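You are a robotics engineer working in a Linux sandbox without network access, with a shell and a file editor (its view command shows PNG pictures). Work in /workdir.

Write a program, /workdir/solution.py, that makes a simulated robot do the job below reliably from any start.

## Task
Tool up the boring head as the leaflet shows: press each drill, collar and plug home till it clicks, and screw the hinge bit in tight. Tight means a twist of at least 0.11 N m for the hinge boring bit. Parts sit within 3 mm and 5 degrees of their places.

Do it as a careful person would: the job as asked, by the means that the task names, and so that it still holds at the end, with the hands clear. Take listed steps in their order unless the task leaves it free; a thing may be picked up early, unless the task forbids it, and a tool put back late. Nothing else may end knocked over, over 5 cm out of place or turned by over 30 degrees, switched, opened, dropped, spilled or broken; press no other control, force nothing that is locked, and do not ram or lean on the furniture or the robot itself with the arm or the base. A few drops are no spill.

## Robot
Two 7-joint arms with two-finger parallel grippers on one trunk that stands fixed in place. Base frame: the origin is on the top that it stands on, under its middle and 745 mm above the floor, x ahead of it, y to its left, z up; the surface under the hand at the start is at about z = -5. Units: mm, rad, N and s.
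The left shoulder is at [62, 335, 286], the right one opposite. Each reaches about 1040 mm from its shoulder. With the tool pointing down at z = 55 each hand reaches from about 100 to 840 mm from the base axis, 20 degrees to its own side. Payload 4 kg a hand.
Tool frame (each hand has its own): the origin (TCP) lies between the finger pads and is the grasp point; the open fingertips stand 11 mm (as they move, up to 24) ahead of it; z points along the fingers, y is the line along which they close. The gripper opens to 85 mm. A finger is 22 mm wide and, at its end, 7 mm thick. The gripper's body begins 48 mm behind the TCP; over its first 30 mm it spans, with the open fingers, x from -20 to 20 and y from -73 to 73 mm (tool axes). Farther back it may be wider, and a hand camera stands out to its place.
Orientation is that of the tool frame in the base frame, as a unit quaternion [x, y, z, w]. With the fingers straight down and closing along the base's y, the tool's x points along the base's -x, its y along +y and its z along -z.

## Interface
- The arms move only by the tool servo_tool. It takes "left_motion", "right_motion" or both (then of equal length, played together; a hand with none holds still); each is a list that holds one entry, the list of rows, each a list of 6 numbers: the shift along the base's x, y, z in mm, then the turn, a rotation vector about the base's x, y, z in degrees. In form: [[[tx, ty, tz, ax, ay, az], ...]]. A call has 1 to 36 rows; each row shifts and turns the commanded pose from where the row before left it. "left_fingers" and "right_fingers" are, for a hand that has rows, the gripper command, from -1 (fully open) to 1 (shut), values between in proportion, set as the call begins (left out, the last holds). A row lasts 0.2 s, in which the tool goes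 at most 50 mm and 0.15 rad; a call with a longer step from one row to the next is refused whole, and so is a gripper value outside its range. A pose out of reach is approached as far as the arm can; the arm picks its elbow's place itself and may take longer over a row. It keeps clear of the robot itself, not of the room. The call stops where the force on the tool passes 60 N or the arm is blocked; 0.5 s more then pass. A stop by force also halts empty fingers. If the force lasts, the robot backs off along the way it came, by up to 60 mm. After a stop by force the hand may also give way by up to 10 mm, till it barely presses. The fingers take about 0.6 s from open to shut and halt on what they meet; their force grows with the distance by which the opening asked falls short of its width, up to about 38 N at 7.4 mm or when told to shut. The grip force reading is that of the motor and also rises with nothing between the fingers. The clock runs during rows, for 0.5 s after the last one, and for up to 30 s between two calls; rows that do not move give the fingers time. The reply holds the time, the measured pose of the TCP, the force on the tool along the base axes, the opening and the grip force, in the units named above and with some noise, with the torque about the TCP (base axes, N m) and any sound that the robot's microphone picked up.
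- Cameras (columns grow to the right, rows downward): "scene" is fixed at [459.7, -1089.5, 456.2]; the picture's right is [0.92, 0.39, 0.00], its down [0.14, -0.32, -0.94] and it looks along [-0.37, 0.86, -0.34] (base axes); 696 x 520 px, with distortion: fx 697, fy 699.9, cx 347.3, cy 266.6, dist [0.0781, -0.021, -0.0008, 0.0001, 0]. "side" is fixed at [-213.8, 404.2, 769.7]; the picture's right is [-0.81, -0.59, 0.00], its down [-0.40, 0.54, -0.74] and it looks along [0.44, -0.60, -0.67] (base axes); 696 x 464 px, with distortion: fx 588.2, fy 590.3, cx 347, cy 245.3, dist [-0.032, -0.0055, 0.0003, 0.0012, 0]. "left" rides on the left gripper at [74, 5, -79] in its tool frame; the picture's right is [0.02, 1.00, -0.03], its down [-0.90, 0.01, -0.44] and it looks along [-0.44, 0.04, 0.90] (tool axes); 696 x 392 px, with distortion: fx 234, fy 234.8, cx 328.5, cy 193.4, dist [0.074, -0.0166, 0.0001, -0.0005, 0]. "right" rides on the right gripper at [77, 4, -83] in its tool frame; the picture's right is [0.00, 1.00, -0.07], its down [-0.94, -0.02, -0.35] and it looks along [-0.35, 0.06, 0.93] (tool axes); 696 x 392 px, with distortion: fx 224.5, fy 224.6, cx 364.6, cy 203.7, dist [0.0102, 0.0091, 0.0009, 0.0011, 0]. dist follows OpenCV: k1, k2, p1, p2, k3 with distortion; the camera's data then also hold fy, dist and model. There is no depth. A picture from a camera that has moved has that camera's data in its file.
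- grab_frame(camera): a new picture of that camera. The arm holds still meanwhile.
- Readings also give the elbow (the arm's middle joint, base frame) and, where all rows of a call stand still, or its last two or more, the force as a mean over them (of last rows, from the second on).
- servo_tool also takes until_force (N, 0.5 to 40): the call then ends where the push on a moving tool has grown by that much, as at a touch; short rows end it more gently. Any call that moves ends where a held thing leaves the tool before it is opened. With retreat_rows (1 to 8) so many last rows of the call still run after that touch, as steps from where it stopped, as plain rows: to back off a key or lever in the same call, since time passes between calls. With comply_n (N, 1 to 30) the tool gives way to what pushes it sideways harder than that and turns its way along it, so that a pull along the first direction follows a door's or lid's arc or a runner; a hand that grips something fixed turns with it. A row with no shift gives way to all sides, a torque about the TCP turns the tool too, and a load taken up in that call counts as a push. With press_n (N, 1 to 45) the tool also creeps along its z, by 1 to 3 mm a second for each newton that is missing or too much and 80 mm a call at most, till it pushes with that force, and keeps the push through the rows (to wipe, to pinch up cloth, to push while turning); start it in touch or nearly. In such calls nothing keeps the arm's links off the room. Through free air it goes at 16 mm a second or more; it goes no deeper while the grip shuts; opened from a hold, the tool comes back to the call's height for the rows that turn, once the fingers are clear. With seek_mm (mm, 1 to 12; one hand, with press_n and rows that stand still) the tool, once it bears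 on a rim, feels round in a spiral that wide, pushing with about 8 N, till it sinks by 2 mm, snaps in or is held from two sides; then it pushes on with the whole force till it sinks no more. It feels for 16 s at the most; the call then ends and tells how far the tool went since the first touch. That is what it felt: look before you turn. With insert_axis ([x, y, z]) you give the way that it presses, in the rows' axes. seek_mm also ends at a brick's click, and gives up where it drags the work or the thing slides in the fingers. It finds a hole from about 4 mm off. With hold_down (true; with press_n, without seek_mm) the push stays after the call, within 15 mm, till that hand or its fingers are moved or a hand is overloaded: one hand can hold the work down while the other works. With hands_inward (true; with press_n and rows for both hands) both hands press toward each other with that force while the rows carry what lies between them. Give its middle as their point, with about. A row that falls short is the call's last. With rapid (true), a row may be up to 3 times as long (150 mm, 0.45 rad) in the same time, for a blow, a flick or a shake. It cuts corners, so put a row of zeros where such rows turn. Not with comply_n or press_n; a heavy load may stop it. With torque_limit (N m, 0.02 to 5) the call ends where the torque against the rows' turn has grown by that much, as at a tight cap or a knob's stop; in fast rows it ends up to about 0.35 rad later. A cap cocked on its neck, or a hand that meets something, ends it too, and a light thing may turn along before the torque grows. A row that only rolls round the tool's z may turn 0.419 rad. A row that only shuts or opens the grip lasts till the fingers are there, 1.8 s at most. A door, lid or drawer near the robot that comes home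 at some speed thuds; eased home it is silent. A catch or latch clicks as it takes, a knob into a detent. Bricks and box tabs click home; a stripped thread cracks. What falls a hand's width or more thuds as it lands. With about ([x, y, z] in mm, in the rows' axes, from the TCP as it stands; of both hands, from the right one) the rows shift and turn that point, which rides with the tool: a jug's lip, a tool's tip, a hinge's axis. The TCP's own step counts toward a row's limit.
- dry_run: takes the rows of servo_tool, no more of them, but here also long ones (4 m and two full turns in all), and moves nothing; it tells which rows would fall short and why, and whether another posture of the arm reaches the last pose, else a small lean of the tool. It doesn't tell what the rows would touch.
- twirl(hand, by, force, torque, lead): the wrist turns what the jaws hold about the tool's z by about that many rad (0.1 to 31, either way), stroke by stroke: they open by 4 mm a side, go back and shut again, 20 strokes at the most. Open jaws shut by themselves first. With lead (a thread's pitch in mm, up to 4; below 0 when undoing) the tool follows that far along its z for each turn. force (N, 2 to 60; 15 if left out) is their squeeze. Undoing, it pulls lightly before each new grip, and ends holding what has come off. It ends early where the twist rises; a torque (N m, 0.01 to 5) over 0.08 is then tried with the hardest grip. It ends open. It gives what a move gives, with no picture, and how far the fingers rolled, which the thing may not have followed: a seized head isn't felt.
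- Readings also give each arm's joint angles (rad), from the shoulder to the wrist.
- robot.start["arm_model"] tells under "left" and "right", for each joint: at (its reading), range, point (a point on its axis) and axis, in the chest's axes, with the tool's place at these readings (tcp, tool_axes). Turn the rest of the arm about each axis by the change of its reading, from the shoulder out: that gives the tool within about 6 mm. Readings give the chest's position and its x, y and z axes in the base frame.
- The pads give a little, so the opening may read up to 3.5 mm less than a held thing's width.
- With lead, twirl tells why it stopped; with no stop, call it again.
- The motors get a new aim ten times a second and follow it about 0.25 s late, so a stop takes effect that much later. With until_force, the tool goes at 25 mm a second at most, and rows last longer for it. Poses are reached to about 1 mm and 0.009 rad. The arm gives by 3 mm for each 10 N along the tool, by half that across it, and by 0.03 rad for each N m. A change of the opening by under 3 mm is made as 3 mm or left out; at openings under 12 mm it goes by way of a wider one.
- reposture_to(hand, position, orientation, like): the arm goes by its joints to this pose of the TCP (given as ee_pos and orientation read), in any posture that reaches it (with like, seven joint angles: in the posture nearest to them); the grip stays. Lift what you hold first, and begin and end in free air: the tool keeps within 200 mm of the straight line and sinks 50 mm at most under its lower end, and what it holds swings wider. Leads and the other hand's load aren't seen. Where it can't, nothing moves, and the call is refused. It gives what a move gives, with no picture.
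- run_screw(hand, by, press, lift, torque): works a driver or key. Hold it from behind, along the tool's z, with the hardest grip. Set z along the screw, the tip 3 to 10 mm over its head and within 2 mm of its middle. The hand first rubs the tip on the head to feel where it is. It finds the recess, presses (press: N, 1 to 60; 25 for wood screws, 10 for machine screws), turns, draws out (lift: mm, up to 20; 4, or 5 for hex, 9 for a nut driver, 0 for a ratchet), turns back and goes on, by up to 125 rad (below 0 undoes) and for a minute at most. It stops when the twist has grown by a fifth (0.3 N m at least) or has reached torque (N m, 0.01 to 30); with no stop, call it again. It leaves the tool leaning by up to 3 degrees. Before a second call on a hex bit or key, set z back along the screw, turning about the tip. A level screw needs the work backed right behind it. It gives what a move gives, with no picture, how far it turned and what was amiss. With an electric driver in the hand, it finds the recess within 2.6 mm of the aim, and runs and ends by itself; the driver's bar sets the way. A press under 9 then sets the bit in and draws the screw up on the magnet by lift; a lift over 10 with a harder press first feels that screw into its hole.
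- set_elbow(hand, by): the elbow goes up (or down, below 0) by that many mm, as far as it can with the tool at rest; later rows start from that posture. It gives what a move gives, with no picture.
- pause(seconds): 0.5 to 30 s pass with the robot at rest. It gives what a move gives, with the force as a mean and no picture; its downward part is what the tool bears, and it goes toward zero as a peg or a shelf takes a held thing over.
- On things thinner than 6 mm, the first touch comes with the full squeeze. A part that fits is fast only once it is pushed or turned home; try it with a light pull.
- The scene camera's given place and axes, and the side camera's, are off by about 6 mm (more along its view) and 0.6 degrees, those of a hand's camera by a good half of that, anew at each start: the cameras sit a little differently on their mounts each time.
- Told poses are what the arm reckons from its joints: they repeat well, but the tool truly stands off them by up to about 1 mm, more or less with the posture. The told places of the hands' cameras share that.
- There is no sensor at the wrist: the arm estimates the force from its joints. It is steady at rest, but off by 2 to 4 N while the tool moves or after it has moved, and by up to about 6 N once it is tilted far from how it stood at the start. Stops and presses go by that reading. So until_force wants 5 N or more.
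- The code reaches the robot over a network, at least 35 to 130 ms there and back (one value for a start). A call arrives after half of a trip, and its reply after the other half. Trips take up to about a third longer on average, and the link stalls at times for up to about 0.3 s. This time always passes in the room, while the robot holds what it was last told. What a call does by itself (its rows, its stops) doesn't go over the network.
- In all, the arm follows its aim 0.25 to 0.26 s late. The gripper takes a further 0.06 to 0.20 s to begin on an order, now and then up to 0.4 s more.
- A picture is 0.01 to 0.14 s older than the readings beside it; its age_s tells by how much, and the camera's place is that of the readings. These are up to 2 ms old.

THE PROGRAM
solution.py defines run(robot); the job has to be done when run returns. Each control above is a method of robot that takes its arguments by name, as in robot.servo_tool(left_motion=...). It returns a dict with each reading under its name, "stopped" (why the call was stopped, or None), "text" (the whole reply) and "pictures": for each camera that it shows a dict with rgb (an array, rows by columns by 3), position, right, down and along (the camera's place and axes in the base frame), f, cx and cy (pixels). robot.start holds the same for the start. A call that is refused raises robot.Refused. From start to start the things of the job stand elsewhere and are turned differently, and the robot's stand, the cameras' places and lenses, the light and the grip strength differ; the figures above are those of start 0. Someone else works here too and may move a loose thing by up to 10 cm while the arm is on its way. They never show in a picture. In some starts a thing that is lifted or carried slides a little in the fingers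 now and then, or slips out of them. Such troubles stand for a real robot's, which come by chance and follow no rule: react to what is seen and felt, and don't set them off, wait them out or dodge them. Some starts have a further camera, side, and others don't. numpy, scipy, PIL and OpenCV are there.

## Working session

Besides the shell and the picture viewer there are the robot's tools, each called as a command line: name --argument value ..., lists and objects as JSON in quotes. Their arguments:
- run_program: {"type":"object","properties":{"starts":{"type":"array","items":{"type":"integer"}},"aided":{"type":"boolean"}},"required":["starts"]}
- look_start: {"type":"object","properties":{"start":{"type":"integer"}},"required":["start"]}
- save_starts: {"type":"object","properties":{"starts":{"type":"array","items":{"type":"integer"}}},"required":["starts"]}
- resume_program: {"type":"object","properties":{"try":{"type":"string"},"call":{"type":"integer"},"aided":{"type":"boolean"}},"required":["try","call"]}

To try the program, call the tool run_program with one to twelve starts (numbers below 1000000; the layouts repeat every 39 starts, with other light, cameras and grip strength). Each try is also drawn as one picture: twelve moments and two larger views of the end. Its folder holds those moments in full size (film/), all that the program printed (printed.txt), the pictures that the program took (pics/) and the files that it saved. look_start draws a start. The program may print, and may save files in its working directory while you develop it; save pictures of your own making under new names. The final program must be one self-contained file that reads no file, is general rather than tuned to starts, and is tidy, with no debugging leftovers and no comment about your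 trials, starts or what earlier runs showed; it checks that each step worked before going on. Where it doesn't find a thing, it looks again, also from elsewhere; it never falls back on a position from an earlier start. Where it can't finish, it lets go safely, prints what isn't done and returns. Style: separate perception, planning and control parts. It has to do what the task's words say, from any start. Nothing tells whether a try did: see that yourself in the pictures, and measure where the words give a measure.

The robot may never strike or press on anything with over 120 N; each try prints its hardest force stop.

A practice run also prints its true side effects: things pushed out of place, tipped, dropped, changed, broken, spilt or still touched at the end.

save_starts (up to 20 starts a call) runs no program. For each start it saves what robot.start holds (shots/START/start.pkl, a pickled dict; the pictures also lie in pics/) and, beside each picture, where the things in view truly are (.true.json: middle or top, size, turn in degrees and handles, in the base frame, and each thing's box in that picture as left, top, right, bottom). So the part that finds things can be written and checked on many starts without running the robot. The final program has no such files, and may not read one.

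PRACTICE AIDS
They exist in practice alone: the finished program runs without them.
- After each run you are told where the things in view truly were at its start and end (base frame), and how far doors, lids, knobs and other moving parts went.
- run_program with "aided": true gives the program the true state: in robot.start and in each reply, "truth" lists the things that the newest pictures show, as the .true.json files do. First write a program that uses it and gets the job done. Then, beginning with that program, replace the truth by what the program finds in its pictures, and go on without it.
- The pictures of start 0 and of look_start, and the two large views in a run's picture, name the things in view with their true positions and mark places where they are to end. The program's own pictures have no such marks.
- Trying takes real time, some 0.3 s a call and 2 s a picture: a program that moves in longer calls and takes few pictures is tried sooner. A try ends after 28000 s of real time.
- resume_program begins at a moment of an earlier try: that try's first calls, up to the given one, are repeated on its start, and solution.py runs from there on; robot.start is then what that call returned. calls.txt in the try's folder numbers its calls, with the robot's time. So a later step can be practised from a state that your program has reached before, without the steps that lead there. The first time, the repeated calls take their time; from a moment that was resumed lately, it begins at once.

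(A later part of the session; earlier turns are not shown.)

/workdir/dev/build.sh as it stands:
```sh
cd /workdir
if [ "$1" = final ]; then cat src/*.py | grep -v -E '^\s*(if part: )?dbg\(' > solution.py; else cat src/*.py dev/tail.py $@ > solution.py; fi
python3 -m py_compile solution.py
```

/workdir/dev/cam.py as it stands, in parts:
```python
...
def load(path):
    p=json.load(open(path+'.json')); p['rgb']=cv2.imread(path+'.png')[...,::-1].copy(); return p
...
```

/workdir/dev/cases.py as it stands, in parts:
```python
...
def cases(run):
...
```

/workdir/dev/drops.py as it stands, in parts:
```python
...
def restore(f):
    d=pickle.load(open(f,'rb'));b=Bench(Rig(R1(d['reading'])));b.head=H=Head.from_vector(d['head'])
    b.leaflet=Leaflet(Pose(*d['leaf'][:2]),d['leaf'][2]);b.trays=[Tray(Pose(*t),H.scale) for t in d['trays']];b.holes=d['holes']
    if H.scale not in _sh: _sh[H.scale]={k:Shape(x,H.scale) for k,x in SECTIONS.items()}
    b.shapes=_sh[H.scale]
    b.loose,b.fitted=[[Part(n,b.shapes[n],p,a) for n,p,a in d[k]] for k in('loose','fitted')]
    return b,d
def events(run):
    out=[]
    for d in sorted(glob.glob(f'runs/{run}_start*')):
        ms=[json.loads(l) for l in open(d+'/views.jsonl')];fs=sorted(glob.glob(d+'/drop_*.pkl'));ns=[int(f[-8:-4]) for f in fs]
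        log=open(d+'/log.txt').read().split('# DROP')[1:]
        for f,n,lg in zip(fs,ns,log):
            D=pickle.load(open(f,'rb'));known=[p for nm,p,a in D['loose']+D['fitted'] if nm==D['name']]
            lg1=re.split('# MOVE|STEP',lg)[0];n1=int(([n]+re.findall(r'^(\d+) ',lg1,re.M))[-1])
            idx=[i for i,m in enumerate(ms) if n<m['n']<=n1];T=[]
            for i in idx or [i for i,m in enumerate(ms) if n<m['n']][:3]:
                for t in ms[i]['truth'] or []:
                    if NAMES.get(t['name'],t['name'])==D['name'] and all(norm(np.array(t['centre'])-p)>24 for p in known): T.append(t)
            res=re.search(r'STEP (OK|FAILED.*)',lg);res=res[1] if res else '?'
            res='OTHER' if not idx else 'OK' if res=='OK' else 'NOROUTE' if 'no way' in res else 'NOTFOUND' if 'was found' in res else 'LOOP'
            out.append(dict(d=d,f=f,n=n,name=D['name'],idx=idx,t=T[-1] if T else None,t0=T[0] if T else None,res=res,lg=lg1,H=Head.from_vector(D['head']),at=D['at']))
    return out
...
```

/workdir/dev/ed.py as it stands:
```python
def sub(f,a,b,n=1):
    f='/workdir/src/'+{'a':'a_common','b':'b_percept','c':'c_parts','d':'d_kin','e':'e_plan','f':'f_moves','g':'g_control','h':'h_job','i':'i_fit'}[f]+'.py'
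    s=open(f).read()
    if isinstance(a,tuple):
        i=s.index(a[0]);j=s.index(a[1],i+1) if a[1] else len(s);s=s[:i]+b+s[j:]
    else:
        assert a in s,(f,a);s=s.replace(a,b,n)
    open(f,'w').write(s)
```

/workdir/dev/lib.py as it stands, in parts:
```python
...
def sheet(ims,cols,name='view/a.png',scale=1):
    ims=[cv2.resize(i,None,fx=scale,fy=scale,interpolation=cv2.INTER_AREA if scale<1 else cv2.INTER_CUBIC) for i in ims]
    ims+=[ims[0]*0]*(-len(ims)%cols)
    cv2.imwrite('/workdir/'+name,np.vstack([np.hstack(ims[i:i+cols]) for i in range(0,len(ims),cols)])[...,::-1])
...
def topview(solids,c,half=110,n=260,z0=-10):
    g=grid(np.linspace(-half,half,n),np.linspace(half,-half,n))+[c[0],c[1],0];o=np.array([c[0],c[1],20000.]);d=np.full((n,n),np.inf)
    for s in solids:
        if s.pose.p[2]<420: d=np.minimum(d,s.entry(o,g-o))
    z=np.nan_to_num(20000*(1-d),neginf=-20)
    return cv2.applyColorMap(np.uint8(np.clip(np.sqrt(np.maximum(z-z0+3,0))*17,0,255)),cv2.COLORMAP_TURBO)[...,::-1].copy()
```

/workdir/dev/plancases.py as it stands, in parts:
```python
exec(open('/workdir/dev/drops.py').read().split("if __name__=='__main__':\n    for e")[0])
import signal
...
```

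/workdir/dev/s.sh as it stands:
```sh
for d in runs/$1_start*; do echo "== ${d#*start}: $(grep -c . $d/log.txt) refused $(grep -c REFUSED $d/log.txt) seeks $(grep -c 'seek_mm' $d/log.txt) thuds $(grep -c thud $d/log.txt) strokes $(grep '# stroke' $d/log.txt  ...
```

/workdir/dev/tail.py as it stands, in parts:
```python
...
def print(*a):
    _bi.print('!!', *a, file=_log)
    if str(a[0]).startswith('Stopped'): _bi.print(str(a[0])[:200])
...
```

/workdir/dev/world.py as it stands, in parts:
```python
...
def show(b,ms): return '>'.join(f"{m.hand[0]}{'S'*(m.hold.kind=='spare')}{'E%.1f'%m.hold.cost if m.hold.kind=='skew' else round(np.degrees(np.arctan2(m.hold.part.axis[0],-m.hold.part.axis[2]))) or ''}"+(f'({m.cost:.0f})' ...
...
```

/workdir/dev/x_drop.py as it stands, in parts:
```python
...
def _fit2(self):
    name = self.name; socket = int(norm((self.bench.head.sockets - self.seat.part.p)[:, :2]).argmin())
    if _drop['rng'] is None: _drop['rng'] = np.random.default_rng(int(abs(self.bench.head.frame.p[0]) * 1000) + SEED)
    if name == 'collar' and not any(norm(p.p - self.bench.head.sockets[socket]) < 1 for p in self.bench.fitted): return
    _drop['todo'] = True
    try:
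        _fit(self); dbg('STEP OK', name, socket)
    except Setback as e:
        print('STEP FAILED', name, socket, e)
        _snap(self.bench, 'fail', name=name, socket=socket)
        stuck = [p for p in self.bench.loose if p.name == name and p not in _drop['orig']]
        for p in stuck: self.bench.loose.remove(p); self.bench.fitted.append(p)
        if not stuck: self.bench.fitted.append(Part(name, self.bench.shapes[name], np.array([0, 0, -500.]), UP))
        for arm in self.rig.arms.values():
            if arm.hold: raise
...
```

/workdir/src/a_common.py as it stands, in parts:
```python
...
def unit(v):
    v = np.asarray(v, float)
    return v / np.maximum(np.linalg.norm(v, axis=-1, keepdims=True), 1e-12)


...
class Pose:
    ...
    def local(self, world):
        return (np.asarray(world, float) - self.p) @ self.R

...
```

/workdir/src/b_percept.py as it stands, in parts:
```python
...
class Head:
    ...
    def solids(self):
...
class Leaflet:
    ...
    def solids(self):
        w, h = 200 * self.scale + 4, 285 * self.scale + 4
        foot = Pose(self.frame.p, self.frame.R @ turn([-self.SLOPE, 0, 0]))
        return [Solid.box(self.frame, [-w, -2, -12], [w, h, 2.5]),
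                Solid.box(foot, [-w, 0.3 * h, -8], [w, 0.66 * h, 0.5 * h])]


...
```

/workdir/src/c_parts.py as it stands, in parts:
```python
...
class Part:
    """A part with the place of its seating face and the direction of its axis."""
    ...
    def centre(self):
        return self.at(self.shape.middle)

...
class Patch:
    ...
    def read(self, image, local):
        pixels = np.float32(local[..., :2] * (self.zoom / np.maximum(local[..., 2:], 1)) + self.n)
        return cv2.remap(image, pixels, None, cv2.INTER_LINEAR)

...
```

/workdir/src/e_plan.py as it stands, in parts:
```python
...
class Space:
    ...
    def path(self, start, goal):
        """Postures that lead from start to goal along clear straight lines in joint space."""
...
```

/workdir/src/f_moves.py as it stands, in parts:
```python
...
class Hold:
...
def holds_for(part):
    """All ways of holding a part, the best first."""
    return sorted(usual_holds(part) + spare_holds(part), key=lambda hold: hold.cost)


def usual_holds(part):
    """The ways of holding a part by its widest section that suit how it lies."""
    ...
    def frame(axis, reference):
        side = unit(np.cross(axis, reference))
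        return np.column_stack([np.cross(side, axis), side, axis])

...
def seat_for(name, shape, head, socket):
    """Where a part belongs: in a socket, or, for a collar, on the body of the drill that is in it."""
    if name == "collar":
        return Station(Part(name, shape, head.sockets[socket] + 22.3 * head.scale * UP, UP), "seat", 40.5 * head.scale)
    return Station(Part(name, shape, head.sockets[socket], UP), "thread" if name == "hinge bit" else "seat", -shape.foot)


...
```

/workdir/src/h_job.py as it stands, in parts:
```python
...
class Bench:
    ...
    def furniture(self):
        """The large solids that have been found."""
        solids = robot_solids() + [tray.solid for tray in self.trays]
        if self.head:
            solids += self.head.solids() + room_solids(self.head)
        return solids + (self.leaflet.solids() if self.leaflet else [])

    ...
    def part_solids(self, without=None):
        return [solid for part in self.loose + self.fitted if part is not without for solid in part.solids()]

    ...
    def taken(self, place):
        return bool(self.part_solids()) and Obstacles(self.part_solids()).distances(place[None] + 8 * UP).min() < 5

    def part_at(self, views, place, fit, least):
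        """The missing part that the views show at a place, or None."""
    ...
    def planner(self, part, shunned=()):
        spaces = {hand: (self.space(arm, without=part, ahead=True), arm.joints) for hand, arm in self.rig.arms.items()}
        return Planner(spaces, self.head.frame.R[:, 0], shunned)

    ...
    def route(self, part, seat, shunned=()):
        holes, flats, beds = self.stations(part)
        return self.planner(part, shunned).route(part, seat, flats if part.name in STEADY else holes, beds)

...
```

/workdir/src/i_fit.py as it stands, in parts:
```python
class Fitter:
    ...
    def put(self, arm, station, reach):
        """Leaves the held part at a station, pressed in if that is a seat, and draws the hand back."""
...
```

```bash
cd /workdir; export OMP_NUM_THREADS=1 OPENBLAS_NUM_THREADS=1; PYTHONPATH=dev python3 - <<'E'
from ed import sub
sub('h','part = None if self.taken(spot) else self.part_at(views, spot, find_resting, 0.16)','part = self.part_at(views, spot, find_resting, 0.16)')
E
cat > /tmp/h.py <<'E'
import sys;sys.argv=['x']
__name__='x'
exec(open('/workdir/dev/drops.py').read().split("if __name__=='__main__'")[0])
ims=[];cases=[]
for f in sorted(glob.glob('runs/025_start[04]/fail_*.pkl')):
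    b,D=restore(f);d=os.path.dirname(f);lg=open(d+'/log.txt').read();lg=lg[:lg.index('\n%d '%D['n'])+400].rsplit('STEP FAILED',1)[0] if 0 else lg[:lg.index('STEP FAILED',lg.index('\n%d '%D['n']))]
    m=re.findall(r'# found '+D['name']+r' [0-9.]+ \[(.*?)\] \[(.*?)\]',lg)[-1]
    c,a=[np.array(x.split(),float) for x in m];a=unit(a);sh=b.shapes[D['name']];p=Part(D['name'],sh,c-sh.middle*a,a)
    print(f,D['name'],c,a,b.head.frame.local(c));cases.append((f,c,a))
    ims.append(topview(b.furniture()+b.part_solids()+p.solids(),c,130,300))
pickle.dump(cases,open('dev/wedge025.pkl','wb'))
sheet(ims,3)
E
timeout 500 python3 /tmp/h.py; cat dev/plancases.py dev/two.sh; for r in 018 019 020 022; do ls -d runs/${r}_* | tr '\n' ' '; done
```

```text
runs/025_start0/fail_1342.pkl plug [ 11.54 -56.75   7.78] [-0.08  0.05 -1.  ] [-143.21 -208.6   -72.89]
runs/025_start4/fail_0765.pkl thick black drill [48.49 50.37 -0.05] [-0.01  1.    0.  ] [-210.14  -70.14  -83.8 ]
runs/025_start4/fail_1427.pkl thin orange drill [-2.23 69.33 -0.05] [0.87 0.49 0.  ] [-255.64  -99.49  -83.8 ]
runs/025_start4/fail_2530.pkl thick orange drill [-2.54 69.31 -0.48] [ 0.88  0.47 -0.09] [-255.81  -99.75  -84.23]
runs/025_start4/fail_3059.pkl plug [ 517.35 -400.41    8.39] [-0.59 -0.11 -0.8 ] [431.44  36.66 -75.36]
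runs/025_start4/fail_3550.pkl hinge bit [34.82 67.8   5.38] [ 0.48 -0.82  0.31] [-232.29  -70.69  -78.37]
exec(open('/workdir/dev/drops.py').read().split("if __name__=='__main__':\n    for e")[0])
import signal
def hh(*a): raise Setback('timeout')
signal.signal(signal.SIGALRM,hh)
def case(k):
    tag,f,name,p,ax=k;b,D=restore(f);H=b.head
    b.fitted=[q for q in b.fitted if abs(H.frame.local(q.p)[1])<1 and H.frame.local(q.p)[2]>-1]
    b.loose=[q for q in b.loose if q.upright or 'drill' not in q.name]
    part=Part(name,b.shapes[name],p,ax);b.loose=[q for q in b.loose if norm(q.centre-part.centre)>10]+[part]
    seats=[seat_for(name,b.shapes[name],H,s) for n,s in STEPS if n==name]
    seat=next((s for s in seats if all(norm(s.part.p-q.p)>1 for q in b.fitted)),None)
    return b,part,seat
if __name__=='__main__':
    K=sum([pickle.load(open(f'dev/poses{r}.pkl','rb')) for r in sys.argv[1].split(',')],[]);out=[]
    for k in K[int(sys.argv[2])::int(sys.argv[3])]:
        b,part,seat=case(k);t=time.time()
        if not seat: continue
        signal.alarm(60)
        try: out.append(show(b,b.route(part,seat)))
        except Setback as e: print(k[0],'FAIL',str(e)[:7],round(time.time()-t),flush=True)
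        signal.alarm(0)
    print(len(out),' '.join(out))
# usage: two.sh script arg  -> runs halves in parallel
export OMP_NUM_THREADS=1 OPENBLAS_NUM_THREADS=1
python3 $1 $2 0 2 > /tmp/a.txt 2>&1 & python3 $1 $2 1 2 > /tmp/b.txt 2>&1; wait; cat /tmp/a.txt /tmp/b.txt | sed 's/np.float64//g; s/, /,/g' | cut -c1-220
runs/018_start9 runs/019_start9 runs/020_start9 runs/022_start0 runs/022_start23 runs/022_start26 runs/022_start27 runs/022_start28 runs/022_start29 runs/022_start30 runs/022_start4 
```

View /workdir/view/a.png

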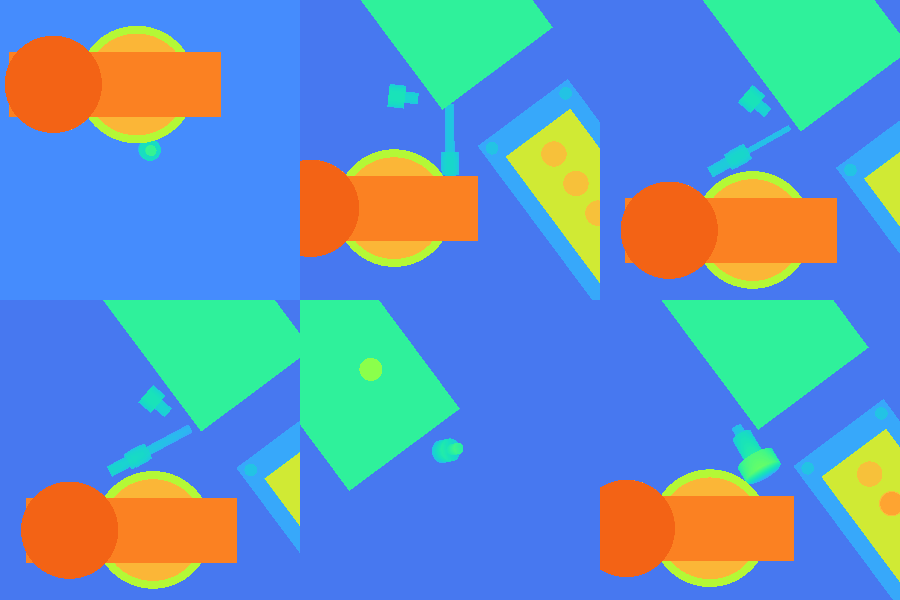

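```bash
cd /workdir; export OMP_NUM_THREADS=1 OPENBLAS_NUM_THREADS=1; cat > dev/wedge.py <<'E'
import sys
A=sys.argv[1:];__name__='x'
exec(open('/workdir/dev/drops.py').read().split("if __name__=='__main__'")[0])
def wcase(i):
    f,c,a=pickle.load(open('dev/wedge025.pkl','rb'))[i]
    b,D=restore(f);sh=b.shapes[D['name']];p=Part(D['name'],sh,c-sh.middle*a,a);b.loose.append(p)
    return b,p,seat_for(p.name,sh,b.head,D['socket'])
E
cat > /tmp/h.py <<'E'
exec(open('/workdir/dev/wedge.py').read())
for i in range(int(A[1]),6,2):
    b,p,seat=wcase(i);pl=b.planner(p);t=time.time();hs=holds_for(p)
    ok=[(h,hand,r) for h in hs for hand in pl.spaces for r in [pl.reach(hand,h,p,0.0,1.0)] if r]
    print(i,p.name,len(hs),'takes',len(ok),[(h.kind,hand[0],round(np.degrees(np.arctan2(h.part.axis[0],-h.part.axis[2]))),round(r.cost)) for h,hand,r in ok[:6]],round(time.time()-t))
    print('  seat',[bool(pl.put(hand,h,seat,1.0)) for hand in pl.spaces for h in usual_holds(seat.part)[:1]])
E
sh dev/two.sh /tmp/h.py x
```

```text
0 plug 143 takes 0 [] 0
  seat [True,False]
2 thin orange drill 499 takes 0 [] 1
  seat [True,True]
4 plug 603 takes 127 [('skew','r',-180,5),('skew','r',180,5),('skew','r',164,2),('skew','r',-164,1),('skew','r',-152,1),('skew','r',152,2)] 3
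  seat [True,True]
1 thick black drill 495 takes 0 [] 1
  seat [True,True]
3 thick orange drill 495 takes 0 [] 1
  seat [True,True]
5 hinge bit 502 takes 0 [] 1
  seat [True,True]
```

```bash
cd /workdir; export OMP_NUM_THREADS=1 OPENBLAS_NUM_THREADS=1; cat > /tmp/h.py <<'E'
exec(open('/workdir/dev/wedge.py').read())
b,p,seat=wcase(4);t=time.time()
try: print(show(b,b.route(p,seat)),time.time()-t)
except Setback as e: print(e,time.time()-t)
print([(q.name,q.centre.round()) for q in b.loose+b.fitted])
E
timeout 500 python3 /tmp/h.py; awk '$1>=2531 && $1<=3059 && $1 ~ /^[0-9]+$/ {on=1} $1==3060{exit} on && /^(# (MOVE|found|DROP)|!!)/' runs/025_start4/log.txt | cut -c1-100 | head -14
```

```text
no way was found to bring the plug to its seat 2.866257667541504
[('collar', array([ 367., -298.,   28.])), ('collar', array([ 449., -330.,   28.])), ('hinge bit', array([-61., 247.,  13.])), ('plug', array([ 517., -400.,    8.])), ('thick black drill', array([   0.,    0., -478.])), ('thin black drill', array([177.,  -4., 106.])), ('thin orange drill', array([196., -30., 106.])), ('thin black drill', array([215., -55., 106.])), ('thin orange drill', array([   0.,    0., -478.])), ('thin black drill', array([ 253., -107.,  106.])), ('thick orange drill', array([   0.,    0., -478.])), ('plug', array([158.,  21.,  85.]))]
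# DROP plug [-54.  128.3  67.6]
!! dropped on purpose
# found plug 0.55 [ -0.38 104.79   1.95] [0.85 0.53 0.  ]
# MOVE plug right flat square [ 1.  0. -0.] 5.6
# MOVE plug right flat square [ 0.8  0.  -0.6] 4.5
# MOVE plug right seat firm [ 0.  0. -1.] 2.6
# MOVE plug right flat skew [ 0. -1.  0.] 5.2
# DROP plug [ 582.8 -361.5   66.5]
!! dropped on purpose
# found plug 0.65 [ 517.43 -400.45    8.04] [-0.59 -0.11 -0.8 ]
!! no way was found to bring the plug to its seat
# found plug 0.65 [ 517.38 -400.42    8.24] [-0.6  -0.11 -0.79]
!! no way was found to bring the plug to its seat
# found plug 0.64 [ 517.47 -400.4     8.55] [-0.59 -0.11 -0.8 ]
```

```bash
cd /workdir; export OMP_NUM_THREADS=1 OPENBLAS_NUM_THREADS=1; PYTHONPATH=dev python3 - <<'E'
from ed import sub
sub('f','''                usable = list(islice((h for h in usable if any(self.reach(hand, h, part, 0.0, margin) for hand in self.spaces)), 6))
''','''                reachable = (h for h in usable if any(self.reach(hand, h, part, 0.0, margin) for hand in self.spaces))
                usable = list(islice(reachable, 6 if margin > 1 else 80))
''')
E
sed -i '$d' /tmp/h.py; timeout 500 python3 /tmp/h.py; cat dev/surv.py
```

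```text
rS-112>r-53>r 5.107215642929077
exec(open('/workdir/dev/world.py').read().split("if __name__")[0])
ds=sum([sorted(glob.glob(f'runs/{r}_start*')) for r in sys.argv[1].split(',')],[])[int(sys.argv[2])::int(sys.argv[3])]
S={};IP={}
for d in ds:
    L=open(d+'/log.txt').read()
    if '# MOVE' not in L: continue
    vs,H=session(d);n=L.split('# head')[0].count(' LOOK ');V=vs[:n]
    b=Bench(None);b.head=H;b.views=V;b.shapes={k:Shape(x,H.scale) for k,x in SECTIONS.items()};b.trays=[find_tray(V,H,s) for s in(-1,1)]
    T=[t for t in truths(V)]
    for lf in [x for x in T if 'leaf' in x['name']]:
        a=np.radians(lf['yaw']);c=np.array(lf['centre'])-heading(a+np.pi/2)*lf['size'][1]/2
        b.leaflet=Leaflet.at([c[0],c[1],a,lf['size'][0]/400],H.bench_z)
    db=b.recognise(V,H.frame.p,640,0.33)
    for p in b.loose:
        e=min([norm(p.centre-t['centre']) for t in T if NAMES.get(t['name'],t['name'])==p.name]+[999]);S.setdefault(p.name,[]).append(p.score)
        if e>4.5: print(d,'WRONG',p.name,round(p.score,2),round(e,1))
    if b.missing(): print(d,'missing',b.missing(),[(p.name,round(p.score,2),round(min(norm(p.centre-t['centre']) for t in T if NAMES.get(t['name'],t['name'])==p.name))) for p in db[:3]],flush=True)
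    LOG=[];dbg=lambda *a:LOG.append(a);b.loose=[]
    for blk in L.split('# MOVE ')[1:]:
        m=re.match(r'(.*?) (\d) (left|right) (seat|thread)',blk)
        if m and '# PUT' in blk and ('# PUT True' in blk or m[4]=='thread') and '!!' not in blk.split('# PUT')[0]:
            i=int(re.search(r'LOOK \w+ view (\d+)',blk.split('# PUT')[1])[1]);p=seat_for(m[1],b.shapes[m[1]],H,int(m[2])).part;so=b.furniture()+b.part_solids()
            ok=is_in_place([vs[i]],p,so);IP.setdefault(p.name[-5:],[]).append((ok,LOG[-1][2:]));bad=is_in_place(V,p,so);b.fitted.append(p)
            if bad: print('empty seat taken for filled',d,p.name,LOG[-1])
for k in S: print(k,len(S[k]),np.sort(S[k])[:4])
for k in IP: print(k,len(IP[k]),[x[1] for x in IP[k] if not x[0]])
```

```bash
cd /workdir; time sh dev/two.sh dev/surv.py 021,024,025
```

```text
runs/024_start1 missing ['plug'] [('plug',0.31,1)]
Traceback (most recent call last):
  File "/workdir/dev/surv.py",line 13,in <module>
    db=b.recognise(V,H.frame.p,640,0.33)
  File "<string>",line 1981,in recognise
AttributeError: 'NoneType' object has no attribute 'places'
runs/025_start23 WRONG hinge bit 0.71 6.2
thick black drill 11 [0.37 0.38 0.38 0.39]
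thin black drill 33 [0.37 0.38 0.39 0.4 ]
thin orange drill 22 [0.36 0.38 0.38 0.39]
thick orange drill 11 [0.34 0.38 0.38 0.39]
plug 22 [0.5  0.5  0.51 0.53]
collar 22 [0.54 0.55 0.55 0.57]
hinge bit 11 [0.34 0.37 0.42 0.43]
drill 33 [(0.22,np.False_,(1.5)),(0.3,np.False_,(0.4)),(0.16,np.True_,(0.7))]
plug 8 [(0.59,np.False_,(0.8))]
ollar 8 []
e bit 4 []
real	4m30.261s
user	7m26.775s
sys	0m2.731s
```

```bash
cd /workdir; sh dev/build.sh
```

```text
(no output)
```

run_program --starts '[159,161,162,164,166,172,176,177,180,183,184,188]'

```text
start 159: the program ran to its end; ended at 725 s after 426 calls; force stops 0; side effects: none; picture: runs/027_start159/film.png
truly, at the start (base frame, mm): thin black drill middle [459.0, -470.0, 43.0], turned -60.0 degrees; thin orange drill middle [104.0, 136.0, 43.0], turned -60.0 degrees; thin black drill middle [486.0, -516.0, 43.0], turned -60.0 degrees; thin orange drill middle [184.0, 122.0, 43.0], turned -60.0 degrees; thin black drill middle [157.0, 45.0, 43.0], turned -60.0 degrees; thick black drill middle [157.0, 167.0, 43.0], turned -60.0 degrees; thick orange drill middle [486.0, -393.0, 43.0], turned -60.0 degrees; countersink collar middle [499.0, -441.0, 32.0], turned 100.0 degrees; countersink collar middle [457.0, -416.0, 32.0], turned 104.0 degrees; blanking plug middle [127.0, 2.0, 7.0], turned 128.0 degrees; blanking plug middle [605.0, -407.0, 7.0], turned 10.0 degrees; hinge boring bit middle [216.0, 233.0, 10.0], turned -32.0 degrees; boring head leaflet middle [502.0, 59.0, 137.0], turned -47.0 degrees
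truly, at the end (base frame, mm): thin black drill middle [306.0, -157.0, 107.0], turned -92.0 degrees; thin orange drill middle [321.0, -184.0, 107.0], turned -74.0 degrees; thin black drill middle [337.0, -210.0, 107.0], turned -45.0 degrees; thin orange drill middle [290.0, -130.0, 107.0], turned -44.0 degrees; thin black drill middle [274.0, -104.0, 107.0], turned -75.0 degrees; thick black drill middle [243.0, -50.0, 107.0], turned -45.0 degrees; thick orange drill middle [352.0, -237.0, 107.0], turned -15.0 degrees; countersink collar middle [499.0, -441.0, 32.0], turned 100.0 degrees; countersink collar middle [457.0, -416.0, 32.0], turned 104.0 degrees; blanking plug middle [48.0, -34.0, 7.0], turned -55.0 degrees; blanking plug middle [605.0, -407.0, 7.0], turned 10.0 degrees; hinge boring bit middle [216.0, 233.0, 10.0], turned -32.0 degrees
Stopped: the plug could not be fitted. Not done: plug at socket 2, plug at socket 9, collar at socket 1, collar at socket 8, hinge bit at socket 10

start 161: the program ran to its end; ended at 1464 s after 778 calls; force stops 0; side effects: none; picture: runs/027_start161/film.png
truly, at the start (base frame, mm): thin black drill middle [244.0, -557.0, 36.0], turned -85.0 degrees; thin orange drill middle [185.0, 144.0, 36.0], turned -85.0 degrees; thin black drill middle [249.0, -610.0, 36.0], turned -85.0 degrees; thin orange drill middle [246.0, 149.0, 36.0], turned -85.0 degrees; thin black drill middle [194.0, 38.0, 36.0], turned -85.0 degrees; thick black drill middle [301.0, -498.0, 36.0], turned -85.0 degrees; thick orange drill middle [251.0, 96.0, 36.0], turned -85.0 degrees; countersink collar middle [384.0, -530.0, 0.0], turned -59.0 degrees; countersink collar middle [299.0, -588.0, 25.0], turned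 -2.0 degrees; blanking plug middle [346.0, -259.0, 0.0], turned -75.0 degrees; blanking plug middle [375.0, -204.0, 0.0], turned -3.0 degrees; hinge boring bit middle [117.0, -135.0, 3.0], turned 100.0 degrees; boring head leaflet middle [544.0, -312.0, 134.0], turned -84.0 degrees
truly, at the end (base frame, mm): thin black drill middle [240.0, -207.0, 100.0], turned -41.0 degrees; thin orange drill middle [238.0, -177.0, 100.0], turned -70.0 degrees; thin black drill middle [246.0, -269.0, 100.0], turned -100.0 degrees; thin orange drill middle [243.0, -238.0, 100.0], turned -70.0 degrees; thin black drill middle [235.0, -146.0, 100.0], turned -100.0 degrees; thick black drill middle [230.0, -84.0, 100.0], turned -85.0 degrees; thick orange drill middle [248.0, -300.0, 100.0], turned -145.0 degrees; countersink collar middle [248.0, -300.0, 110.0], turned -33.0 degrees; countersink collar middle [230.0, -84.0, 110.0], turned -2.0 degrees; blanking plug middle [251.0, -331.0, 81.0], turned -40.0 degrees; blanking plug middle [233.0, -115.0, 81.0], turned -130.0 degrees; hinge boring bit middle [255.0, -381.0, 94.0], turned -47.0 degrees

start 162: the program ran to its end; ended at 926 s after 556 calls; force stops 0; side effects: none; picture: runs/027_start162/film.png
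truly, at the start (base frame, mm): thin black drill middle [243.0, 152.0, 44.0], turned -85.0 degrees; thin orange drill middle [295.0, -496.0, 44.0], turned -85.0 degrees; thin black drill middle [184.0, 148.0, 44.0], turned -85.0 degrees; thin orange drill middle [243.0, -603.0, 44.0], turned -85.0 degrees; thin black drill middle [192.0, 45.0, 44.0], turned -85.0 degrees; thick black drill middle [239.0, -552.0, 44.0], turned -85.0 degrees; thick orange drill middle [248.0, 101.0, 44.0], turned -85.0 degrees; countersink collar middle [282.0, -540.0, 32.0], turned 51.0 degrees; countersink collar middle [303.0, -574.0, 32.0], turned -82.0 degrees; blanking plug middle [344.0, 171.0, 9.0], turned 58.0 degrees; blanking plug middle [392.0, -553.0, 9.0], turned 12.0 degrees; hinge boring bit middle [159.0, -37.0, 12.0], turned -105.0 degrees; boring head leaflet middle [498.0, -234.0, 141.0], turned -99.0 degrees
truly, at the end (base frame, mm): thin black drill middle [241.0, -263.0, 105.0], turned -130.0 degrees; thin orange drill middle [234.0, -174.0, 105.0], turned -41.0 degrees; thin black drill middle [237.0, -203.0, 105.0], turned -56.0 degrees; thin orange drill middle [239.0, -233.0, 105.0], turned -71.0 degrees; thin black drill middle [232.0, -144.0, 105.0], turned -100.0 degrees; thick black drill middle [227.0, -84.0, 105.0], turned -85.0 degrees; thick orange drill middle [244.0, -293.0, 105.0], turned -100.0 degrees; countersink collar middle [227.0, -84.0, 115.0], turned 36.0 degrees; countersink collar middle [244.0, -293.0, 115.0], turned -65.0 degrees; blanking plug middle [230.0, -114.0, 87.0], turned 96.0 degrees; blanking plug middle [246.0, -323.0, 87.0], turned -41.0 degrees; hinge boring bit middle [250.0, -371.0, 100.0], turned -106.0 degrees

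start 164: the program ran to its end; ended at 1451 s after 716 calls; force stops 0; side effects: none; picture: runs/027_start164/film.png
truly, at the start (base frame, mm): thin black drill middle [257.0, -555.0, 46.0], turned -81.0 degrees; thin orange drill middle [265.0, -609.0, 46.0], turned -81.0 degrees; thin black drill middle [218.0, 97.0, 46.0], turned -81.0 degrees; thin orange drill middle [311.0, -492.0, 46.0], turned -81.0 degrees; thin black drill middle [210.0, 150.0, 46.0], turned -81.0 degrees; thick black drill middle [164.0, 33.0, 46.0], turned -81.0 degrees; thick orange drill middle [147.0, 141.0, 46.0], turned -81.0 degrees; countersink collar middle [311.0, -560.0, 34.0], turned -143.0 degrees; countersink collar middle [305.0, -608.0, 34.0], turned 145.0 degrees; blanking plug middle [312.0, 99.0, 9.0], turned -166.0 degrees; blanking plug middle [363.0, -512.0, 9.0], turned 65.0 degrees; hinge boring bit middle [131.0, -198.0, 12.0], turned 107.0 degrees; boring head leaflet middle [455.0, -199.0, 125.0], turned -70.0 degrees
truly, at the end (base frame, mm): thin black drill middle [239.0, -269.0, 111.0], turned -156.0 degrees; thin orange drill middle [234.0, -238.0, 111.0], turned -6.0 degrees; thin black drill middle [219.0, -144.0, 111.0], turned -96.0 degrees; thin orange drill middle [224.0, -175.0, 111.0], turned -21.0 degrees; thin black drill middle [229.0, -207.0, 111.0], turned -81.0 degrees; thick black drill middle [209.0, -82.0, 111.0], turned -81.0 degrees; thick orange drill middle [244.0, -300.0, 111.0], turned -99.0 degrees; countersink collar middle [209.0, -82.0, 122.0], turned -106.0 degrees; countersink collar middle [244.0, -300.0, 122.0], turned 121.0 degrees; blanking plug middle [214.0, -113.0, 92.0], turned 99.0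 degrees; blanking plug middle [249.0, -331.0, 92.0], turned -83.0 degrees; hinge boring bit middle [257.0, -382.0, 106.0], turned 149.0 degrees

start 166: the program ran to its end; ended at 1144 s after 641 calls; force stops 0; side effects: none; picture: runs/027_start166/film.png
truly, at the start (base frame, mm): thin black drill middle [128.0, 50.0, 42.0], turned -77.0 degrees; thin orange drill middle [259.0, -531.0, 42.0], turned -77.0 degrees; thin black drill middle [165.0, 170.0, 42.0], turned -77.0 degrees; thin orange drill middle [104.0, 156.0, 42.0], turned -77.0 degrees; thin black drill middle [308.0, -464.0, 42.0], turned -77.0 degrees; thick black drill middle [177.0, 117.0, 42.0], turned -77.0 degrees; thick orange drill middle [271.0, -584.0, 42.0], turned -77.0 degrees; countersink collar middle [273.0, -488.0, 31.0], turned 89.0 degrees; countersink collar middle [316.0, -566.0, 31.0], turned -59.0 degrees; blanking plug middle [81.0, 6.0, 5.0], turned 120.0 degrees; blanking plug middle [150.0, -439.0, 5.0], turned 86.0 degrees; hinge boring bit middle [137.0, -235.0, 9.0], turned -69.0 degrees; boring head leaflet middle [517.0, -245.0, 134.0], turned -81.0 degrees
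truly, at the end (base frame, mm): thin black drill middle [194.0, -123.0, 108.0], turned -62.0 degrees; thin orange drill middle [215.0, -216.0, 108.0], turned 72.0 degrees; thin black drill middle [222.0, -246.0, 108.0], turned -62.0 degrees; thin orange drill middle [201.0, -154.0, 108.0], turned -48.0 degrees; thin black drill middle [208.0, -185.0, 108.0], turned -32.0 degrees; thick black drill middle [180.0, -61.0, 108.0], turned -122.0 degrees; thick orange drill middle [229.0, -277.0, 108.0], turned -47.0 degrees; countersink collar middle [229.0, -277.0, 118.0], turned 123.0 degrees; countersink collar middle [180.0, -61.0, 118.0], turned -59.0 degrees; blanking plug middle [187.0, -92.0, 88.0], turned -43.0 degrees; blanking plug middle [236.0, -308.0, 88.0], turned 57.0 degrees; hinge boring bit middle [247.0, -358.0, 102.0], turned 162.0 degrees

start 172: the program ran to its end; ended at 1066 s after 573 calls; force stops 0; side effects: none; picture: runs/027_start172/film.png
truly, at the start (base frame, mm): thin black drill middle [105.0, 249.0, 39.0], turned -59.0 degrees; thin orange drill middle [54.0, 218.0, 39.0], turned -59.0 degrees; thin black drill middle [131.0, 205.0, 39.0], turned -59.0 degrees; thin orange drill middle [435.0, -311.0, 39.0], turned -59.0 degrees; thin black drill middle [106.0, 130.0, 39.0], turned -59.0 degrees; thick black drill middle [436.0, -430.0, 39.0], turned -59.0 degrees; thick orange drill middle [410.0, -385.0, 39.0], turned -59.0 degrees; countersink collar middle [406.0, -330.0, 27.0], turned -79.0 degrees; countersink collar middle [464.0, -383.0, 27.0], turned 125.0 degrees; blanking plug middle [194.0, 248.0, 4.0], turned -26.0 degrees; blanking plug middle [412.0, -96.0, 4.0], turned 13.0 degrees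; hinge boring bit middle [272.0, 17.0, 7.0], turned 127.0 degrees; boring head leaflet middle [523.0, 24.0, 137.0], turned -57.0 degrees
truly, at the end (base frame, mm): thin black drill middle [285.0, -125.0, 100.0], turned -60.0 degrees; thin orange drill middle [240.0, -48.0, 100.0], turned -45.0 degrees; thin black drill middle [255.0, -74.0, 100.0], turned -75.0 degrees; thin orange drill middle [270.0, -99.0, 100.0], turned -134.0 degrees; thin black drill middle [225.0, -22.0, 100.0], turned -89.0 degrees; thick black drill middle [194.0, 29.0, 100.0], turned -30.0 degrees; thick orange drill middle [300.0, -151.0, 100.0], turned -44.0 degrees; countersink collar middle [194.0, 29.0, 110.0], turned -64.0 degrees; countersink collar middle [300.0, -151.0, 110.0], turned 126.0 degrees; blanking plug middle [315.0, -176.0, 81.0], turned 61.0 degrees; blanking plug middle [210.0, 3.0, 81.0], turned 135.0 degrees; hinge boring bit middle [340.0, -218.0, 94.0], turned -175.0 degrees

start 176: the program ran to its end; ended at 2117 s after 1150 calls; force stops 0; side effects: none; picture: runs/027_start176/film.png
truly, at the start (base frame, mm): thin black drill middle [162.0, -541.0, 39.0], turned -91.0 degrees; thin orange drill middle [177.0, 57.0, 39.0], turned -91.0 degrees; thin black drill middle [239.0, 158.0, 39.0], turned -91.0 degrees; thin orange drill middle [223.0, -492.0, 39.0], turned -91.0 degrees; thin black drill middle [179.0, 160.0, 39.0], turned -91.0 degrees; thick black drill middle [237.0, 107.0, 39.0], turned -91.0 degrees; thick orange drill middle [161.0, -593.0, 39.0], turned -91.0 degrees; countersink collar middle [201.0, -609.0, 27.0], turned -179.0 degrees; countersink collar middle [200.0, -529.0, 27.0], turned -81.0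 degrees; blanking plug middle [158.0, 213.0, 4.0], turned -52.0 degrees; blanking plug middle [167.0, -424.0, 3.0], turned -38.0 degrees; hinge boring bit middle [323.0, -176.0, 7.0], turned -9.0 degrees; boring head leaflet middle [511.0, -134.0, 122.0], turned -88.0 degrees
truly, at the end (base frame, mm): thin black drill middle [195.0, -195.0, 100.0], turned 103.0 degrees; thin orange drill middle [196.0, -165.0, 100.0], turned -166.0 degrees; thin black drill middle [194.0, -254.0, 100.0], turned -166.0 degrees; thin orange drill middle [195.0, -224.0, 100.0], turned -16.0 degrees; thin black drill middle [197.0, -135.0, 100.0], turned -76.0 degrees; thick black drill middle [198.0, -75.0, 100.0], turned -152.0 degrees; thick orange drill middle [193.0, -284.0, 100.0], turned 14.0 degrees; countersink collar middle [193.0, -284.0, 110.0], turned -127.0 degrees; countersink collar middle [198.0, -75.0, 110.0], turned -41.0 degrees; blanking plug middle [198.0, -105.0, 82.0], turned 135.0 degrees; blanking plug middle [193.0, -314.0, 82.0], turned -60.0 degrees; hinge boring bit middle [176.0, 58.0, 33.0], turned 58.0 degrees
Stopped: the hinge bit could not be fitted. Not done: hinge bit at socket 10

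start 177: the program ran to its end; ended at 1171 s after 640 calls; force stops 0; side effects: none; picture: runs/027_start177/film.png
truly, at the start (base frame, mm): thin black drill middle [9.0, 167.0, 37.0], turned -59.0 degrees; thin orange drill middle [393.0, -484.0, 37.0], turned -59.0 degrees; thin black drill middle [61.0, 198.0, 37.0], turned -59.0 degrees; thin orange drill middle [392.0, -362.0, 37.0], turned -59.0 degrees; thin black drill middle [62.0, 76.0, 37.0], turned -59.0 degrees; thick black drill middle [88.0, 153.0, 37.0], turned -59.0 degrees; thick orange drill middle [366.0, -438.0, 37.0], turned -59.0 degrees; countersink collar middle [428.0, -453.0, 25.0], turned 16.0 degrees; countersink collar middle [400.0, -411.0, 25.0], turned -139.0 degrees; blanking plug middle [107.0, -141.0, 0.0], turned 28.0 degrees; blanking plug middle [228.0, -320.0, 1.0], turned -9.0 degrees; hinge boring bit middle [-19.0, 205.0, 14.0], turned 144.0 degrees; boring head leaflet middle [457.0, -61.0, 130.0], turned -64.0 degrees
truly, at the end (base frame, mm): thin black drill middle [211.0, -126.0, 100.0], turned -61.0 degrees; thin orange drill middle [195.0, -99.0, 100.0], turned 61.0 degrees; thin black drill middle [242.0, -178.0, 100.0], turned -45.0 degrees; thin orange drill middle [227.0, -152.0, 100.0], turned -14.0 degrees; thin black drill middle [180.0, -73.0, 100.0], turned -60.0 degrees; thick black drill middle [149.0, -20.0, 100.0], turned -59.0 degrees; thick orange drill middle [258.0, -205.0, 100.0], turned -89.0 degrees; countersink collar middle [428.0, -453.0, 25.0], turned 16.0 degrees; countersink collar middle [400.0, -411.0, 25.0], turned -139.0 degrees; blanking plug middle [164.0, -46.0, 81.0], turned 150.0 degrees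; blanking plug middle [88.0, -280.0, 0.0], turned -166.0 degrees; hinge boring bit middle [-19.0, 205.0, 14.0], turned 144.0 degrees
Stopped: the plug was not found. Not done: plug at socket 9, collar at socket 1, collar at socket 8, hinge bit at socket 10

start 180: the program ran to its end; ended at 1112 s after 610 calls; force stops 0; side effects: none; picture: runs/027_start180/film.png
truly, at the start (base frame, mm): thin black drill middle [208.0, -520.0, 37.0], turned -86.0 degrees; thin orange drill middle [225.0, 185.0, 37.0], turned -86.0 degrees; thin black drill middle [164.0, 181.0, 37.0], turned -86.0 degrees; thin orange drill middle [228.0, 133.0, 37.0], turned -86.0 degrees; thin black drill middle [171.0, 77.0, 37.0], turned -86.0 degrees; thick black drill middle [266.0, -464.0, 37.0], turned -86.0 degrees; thick orange drill middle [212.0, -572.0, 37.0], turned -86.0 degrees; countersink collar middle [281.0, -520.0, 26.0], turned 10.0 degrees; countersink collar middle [242.0, -562.0, 26.0], turned -178.0 degrees; blanking plug middle [266.0, 178.0, 2.0], turned -130.0 degrees; blanking plug middle [325.0, -393.0, 2.0], turned -94.0 degrees; hinge boring bit middle [268.0, -150.0, 10.0], turned 11.0 degrees; boring head leaflet middle [470.0, -111.0, 132.0], turned -96.0 degrees
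truly, at the end (base frame, mm): thin black drill middle [212.0, -171.0, 100.0], turned -26.0 degrees; thin orange drill middle [214.0, -202.0, 100.0], turned 19.0 degrees; thin black drill middle [216.0, -232.0, 100.0], turned -42.0 degrees; thin orange drill middle [210.0, -141.0, 100.0], turned -57.0 degrees; thin black drill middle [208.0, -111.0, 100.0], turned -87.0 degrees; thick black drill middle [204.0, -50.0, 100.0], turned -87.0 degrees; thick orange drill middle [218.0, -262.0, 100.0], turned -131.0 degrees; countersink collar middle [204.0, -50.0, 110.0], turned 25.0 degrees; countersink collar middle [218.0, -262.0, 110.0], turned 152.0 degrees; blanking plug middle [206.0, -80.0, 81.0], turned -42.0 degrees; blanking plug middle [220.0, -292.0, 81.0], turned 3.0 degrees; hinge boring bit middle [223.0, -342.0, 95.0], turned -106.0 degrees

start 183: the program ran to its end; ended at 1057 s after 564 calls; force stops 0; side effects: none; picture: runs/027_start183/film.png
truly, at the start (base frame, mm): thin black drill middle [399.0, -376.0, 39.0], turned -54.0 degrees; thin orange drill middle [417.0, -299.0, 39.0], turned -54.0 degrees; thin black drill middle [68.0, 187.0, 39.0], turned -54.0 degrees; thin orange drill middle [39.0, 229.0, 39.0], turned -54.0 degrees; thin black drill middle [50.0, 111.0, 39.0], turned -54.0 degrees; thick black drill middle [-10.0, 194.0, 39.0], turned -54.0 degrees; thick orange drill middle [428.0, -417.0, 39.0], turned -54.0 degrees; countersink collar middle [433.0, -363.0, 28.0], turned 132.0 degrees; countersink collar middle [466.0, -384.0, 28.0], turned -50.0 degrees; blanking plug middle [206.0, 74.0, 5.0], turned -112.0 degrees; blanking plug middle [264.0, -299.0, 5.0], turned 128.0 degrees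; hinge boring bit middle [-102.0, 143.0, 8.0], turned -3.0 degrees; boring head leaflet middle [504.0, 2.0, 123.0], turned -47.0 degrees
truly, at the end (base frame, mm): thin black drill middle [251.0, -127.0, 101.0], turned -84.0 degrees; thin orange drill middle [234.0, -103.0, 101.0], turned -39.0 degrees; thin black drill middle [216.0, -79.0, 101.0], turned -85.0 degrees; thin orange drill middle [199.0, -55.0, 101.0], turned 108.0 degrees; thin black drill middle [182.0, -30.0, 101.0], turned -69.0 degrees; thick black drill middle [147.0, 18.0, 101.0], turned -69.0 degrees; thick orange drill middle [269.0, -152.0, 101.0], turned -40.0 degrees; countersink collar middle [147.0, 18.0, 111.0], turned 147.0 degrees; countersink collar middle [269.0, -152.0, 111.0], turned -49.0 degrees; blanking plug middle [164.0, -6.0, 83.0], turned -40.0 degrees; blanking plug middle [286.0, -176.0, 83.0], turned 136.0 degrees; hinge boring bit middle [314.0, -215.0, 96.0], turned -44.0 degrees

start 184: the program ran to its end; ended at 1166 s after 646 calls; force stops 0; side effects: none; picture: runs/027_start184/film.png
truly, at the start (base frame, mm): thin black drill middle [56.0, 80.0, 41.0], turned -54.0 degrees; thin orange drill middle [75.0, 160.0, 41.0], turned -54.0 degrees; thin black drill middle [440.0, -445.0, 41.0], turned -54.0 degrees; thin orange drill middle [43.0, 203.0, 41.0], turned -54.0 degrees; thin black drill middle [-7.0, 166.0, 41.0], turned -54.0 degrees; thick black drill middle [409.0, -402.0, 41.0], turned -54.0 degrees; thick orange drill middle [427.0, -322.0, 41.0], turned -54.0 degrees; countersink collar middle [454.0, -353.0, 29.0], turned -178.0 degrees; countersink collar middle [495.0, -400.0, 29.0], turned 41.0 degrees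; blanking plug middle [12.0, 237.0, 5.0], turned -47.0 degrees; blanking plug middle [313.0, -60.0, 5.0], turned 174.0 degrees; hinge boring bit middle [-36.0, 126.0, 18.0], turned -175.0 degrees; boring head leaflet middle [502.0, 52.0, 125.0], turned -45.0 degrees
truly, at the end (base frame, mm): thin black drill middle [187.0, -55.0, 106.0], turned -159.0 degrees; thin orange drill middle [205.0, -80.0, 106.0], turned -68.0 degrees; thin black drill middle [261.0, -155.0, 106.0], turned -39.0 degrees; thin orange drill middle [242.0, -130.0, 106.0], turned -54.0 degrees; thin black drill middle [224.0, -105.0, 106.0], turned -114.0 degrees; thick black drill middle [150.0, -4.0, 106.0], turned -24.0 degrees; thick orange drill middle [279.0, -181.0, 106.0], turned -54.0 degrees; countersink collar middle [150.0, -4.0, 116.0], turned -163.0 degrees; countersink collar middle [279.0, -181.0, 116.0], turned 40.0 degrees; blanking plug middle [298.0, -206.0, 86.0], turned -136.0 degrees; blanking plug middle [169.0, -30.0, 86.0], turned 126.0 degrees; hinge boring bit middle [328.0, -247.0, 100.0], turned -38.0 degrees

start 188: the program ran to its end; ended at 1153 s after 605 calls; force stops 0; side effects: none; picture: runs/027_start188/film.png
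truly, at the start (base frame, mm): thin black drill middle [364.0, -432.0, 37.0], turned -59.0 degrees; thin orange drill middle [58.0, 79.0, 37.0], turned -59.0 degrees; thin black drill middle [391.0, -353.0, 37.0], turned -59.0 degrees; thin orange drill middle [84.0, 158.0, 37.0], turned -59.0 degrees; thin black drill middle [2.0, 172.0, 37.0], turned -59.0 degrees; thick black drill middle [392.0, -478.0, 37.0], turned -59.0 degrees; thick orange drill middle [57.0, 205.0, 37.0], turned -59.0 degrees; countersink collar middle [351.0, -380.0, 25.0], turned 163.0 degrees; countersink collar middle [411.0, -441.0, 25.0], turned -85.0 degrees; blanking plug middle [188.0, 165.0, 0.0], turned 47.0 degrees; blanking plug middle [371.0, -265.0, 0.0], turned -93.0 degrees; hinge boring bit middle [133.0, 58.0, 3.0], turned -171.0 degrees; boring head leaflet middle [481.0, -54.0, 121.0], turned -41.0 degrees
truly, at the end (base frame, mm): thin black drill middle [240.0, -173.0, 102.0], turned -44.0 degrees; thin orange drill middle [192.0, -92.0, 102.0], turned -14.0 degrees; thin black drill middle [208.0, -119.0, 102.0], turned -44.0 degrees; thin orange drill middle [224.0, -146.0, 102.0], turned -74.0 degrees; thin black drill middle [176.0, -65.0, 102.0], turned -59.0 degrees; thick black drill middle [143.0, -11.0, 102.0], turned -14.0 degrees; thick orange drill middle [257.0, -200.0, 102.0], turned -44.0 degrees; countersink collar middle [143.0, -11.0, 112.0], turned -167.0 degrees; countersink collar middle [257.0, -200.0, 112.0], turned -114.0 degrees; blanking plug middle [159.0, -38.0, 83.0], turned 91.0 degrees; blanking plug middle [273.0, -227.0, 83.0], turned -13.0 degrees; hinge boring bit middle [299.0, -271.0, 96.0], turned -105.0 degrees
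```

```bash
cd /workdir; sh dev/s.sh 027 90 9; echo; grep -E "^(#|!!)" runs/027_start176/log.txt | awk '/MOVE hinge/{on=1} on' | grep -v candidate | cut -c1-110 | head -24
```

```text
== 159: 523 refused 0 seeks 0 thuds 0 strokes  
1 the thin black drill slipped in the fingers
1 the plug is not where it was
4 no way was found to bring the plug to its seat
1 Stopped: the plug could not be fitted. Not done: plug at socket 2, plug at socket 9, co
== 161: 962 refused 0 seeks 2 thuds 0 strokes 1.46 1.47 23.7 touch 6.06 
2 the plug is not where it was
3 the collar is not where it was
1 the collar did not go in
1 the collar is not where it was
== 162: 668 refused 5 seeks 0 thuds 0 strokes 0.69 0.78 21.1 touch 5.51 
== 164: 880 refused 0 seeks 4 thuds 1 strokes 2.05 1.67 26.5 touch 6.81 
1 the right arm stopped on its way: stopped (right hand): the held thing left the tool; t
2 the hinge bit did not go in
1 the hinge bit is not where it was
== 166: 768 refused 0 seeks 2 thuds 0 strokes 1.14 0.84 25.0 touch 7.10 
1 the collar is not where it was
== 172: 692 refused 0 seeks 0 thuds 0 strokes 3.14 0.38 18.8 touch 5.41 
1 the hinge bit is not where it was
== 176: 1420 refused 0 seeks 4 thuds 0 strokes  touch 124. touch 124. touch 125. touch 125. touch 125. touch 125. touch 125. touch 125. touch 125. touch 125. touch 125. touch 125. touch 125. touch 125. touch 125. touch 125. touch 125. touch 124. touch 125. touch 125. touch 125. touch 125. touch 125. 
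23 the hinge bit did not go in
1 Stopped: the hinge bit could not be fitted. Not done: hinge bit at socket 10
== 177: 748 refused 4 seeks 0 thuds 2 strokes  
2 the right arm stopped on its way: stopped (right hand): the held thing left the tool; t
1 Stopped: the plug was not found. Not done: plug at socket 9, collar at socket 1, collar
== 180: 737 refused 0 seeks 0 thuds 0 strokes 1.0 0.57 19.9 touch 5.63 
1 the right arm stopped on its way: stopped (right hand): the held thing left the tool; t
== 183: 680 refused 3 seeks 1 thuds 0 strokes 1.67 0.89 26.8 touch 6.39 
== 184: 781 refused 2 seeks 3 thuds 0 strokes 0.83 0.74 19.7 touch 8.05 touch 5.45 
1 the plug is not where it was
1 the hinge bit is not where it was
1 the hinge bit did not go in
== 188: 736 refused 0 seeks 0 thuds 0 strokes 0.64 0.74 25.8 touch 7.22 
1 the plug is not where it was
1 the hinge bit is not where it was

# MOVE hinge bit left hole square [-0.8  0.  -0.6] 4.2
# again hinge bit 0.49 [ 1.2  -0.69  0.  ] 0.2
# again hinge bit 0.44 [ 0.45 -0.4   0.  ] 0.4
# PUT False [-0.48  0.02  0.67]
# MOVE hinge bit left thread firm [-0.17  0.   -0.98] 10.4
# again hinge bit 0.37 [-0.9  -0.35  0.  ] 0.0
# again hinge bit 0.38 [-0.9  -0.36  0.  ] 0.0
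# touch 124.58942183178915
!! the hinge bit did not go in
# in hand hinge bit 0.41 0.44 [ 2.5  -2.74 -0.34  0.56]
# PUT False [0.39 0.09 0.27]
# MOVE hinge bit left thread firm [-0.17  0.   -0.98] 13.4
# again hinge bit 0.49 [ 0.18 -0.58  0.  ] 0.0
# again hinge bit 0.48 [ 0.11 -0.45  0.  ] 0.0
# touch 124.98942183178916
!! the hinge bit did not go in
# in hand hinge bit 0.4 0.4 [ 0.61 -1.27 -0.09  0.53]
# PUT False [-0.31 -0.21  0.87]
# MOVE hinge bit left thread firm [-0.17  0.   -0.98] 16.4
# again hinge bit 0.5 [-0.89 -0.95  0.  ] 0.0
# again hinge bit 0.51 [-0.88 -0.81  0.  ] 0.0
# touch 125.48942183178916
!! the hinge bit did not go in
# in hand hinge bit 0.39 0.4 [ 2.28 -2.9  -0.19  0.52]
```

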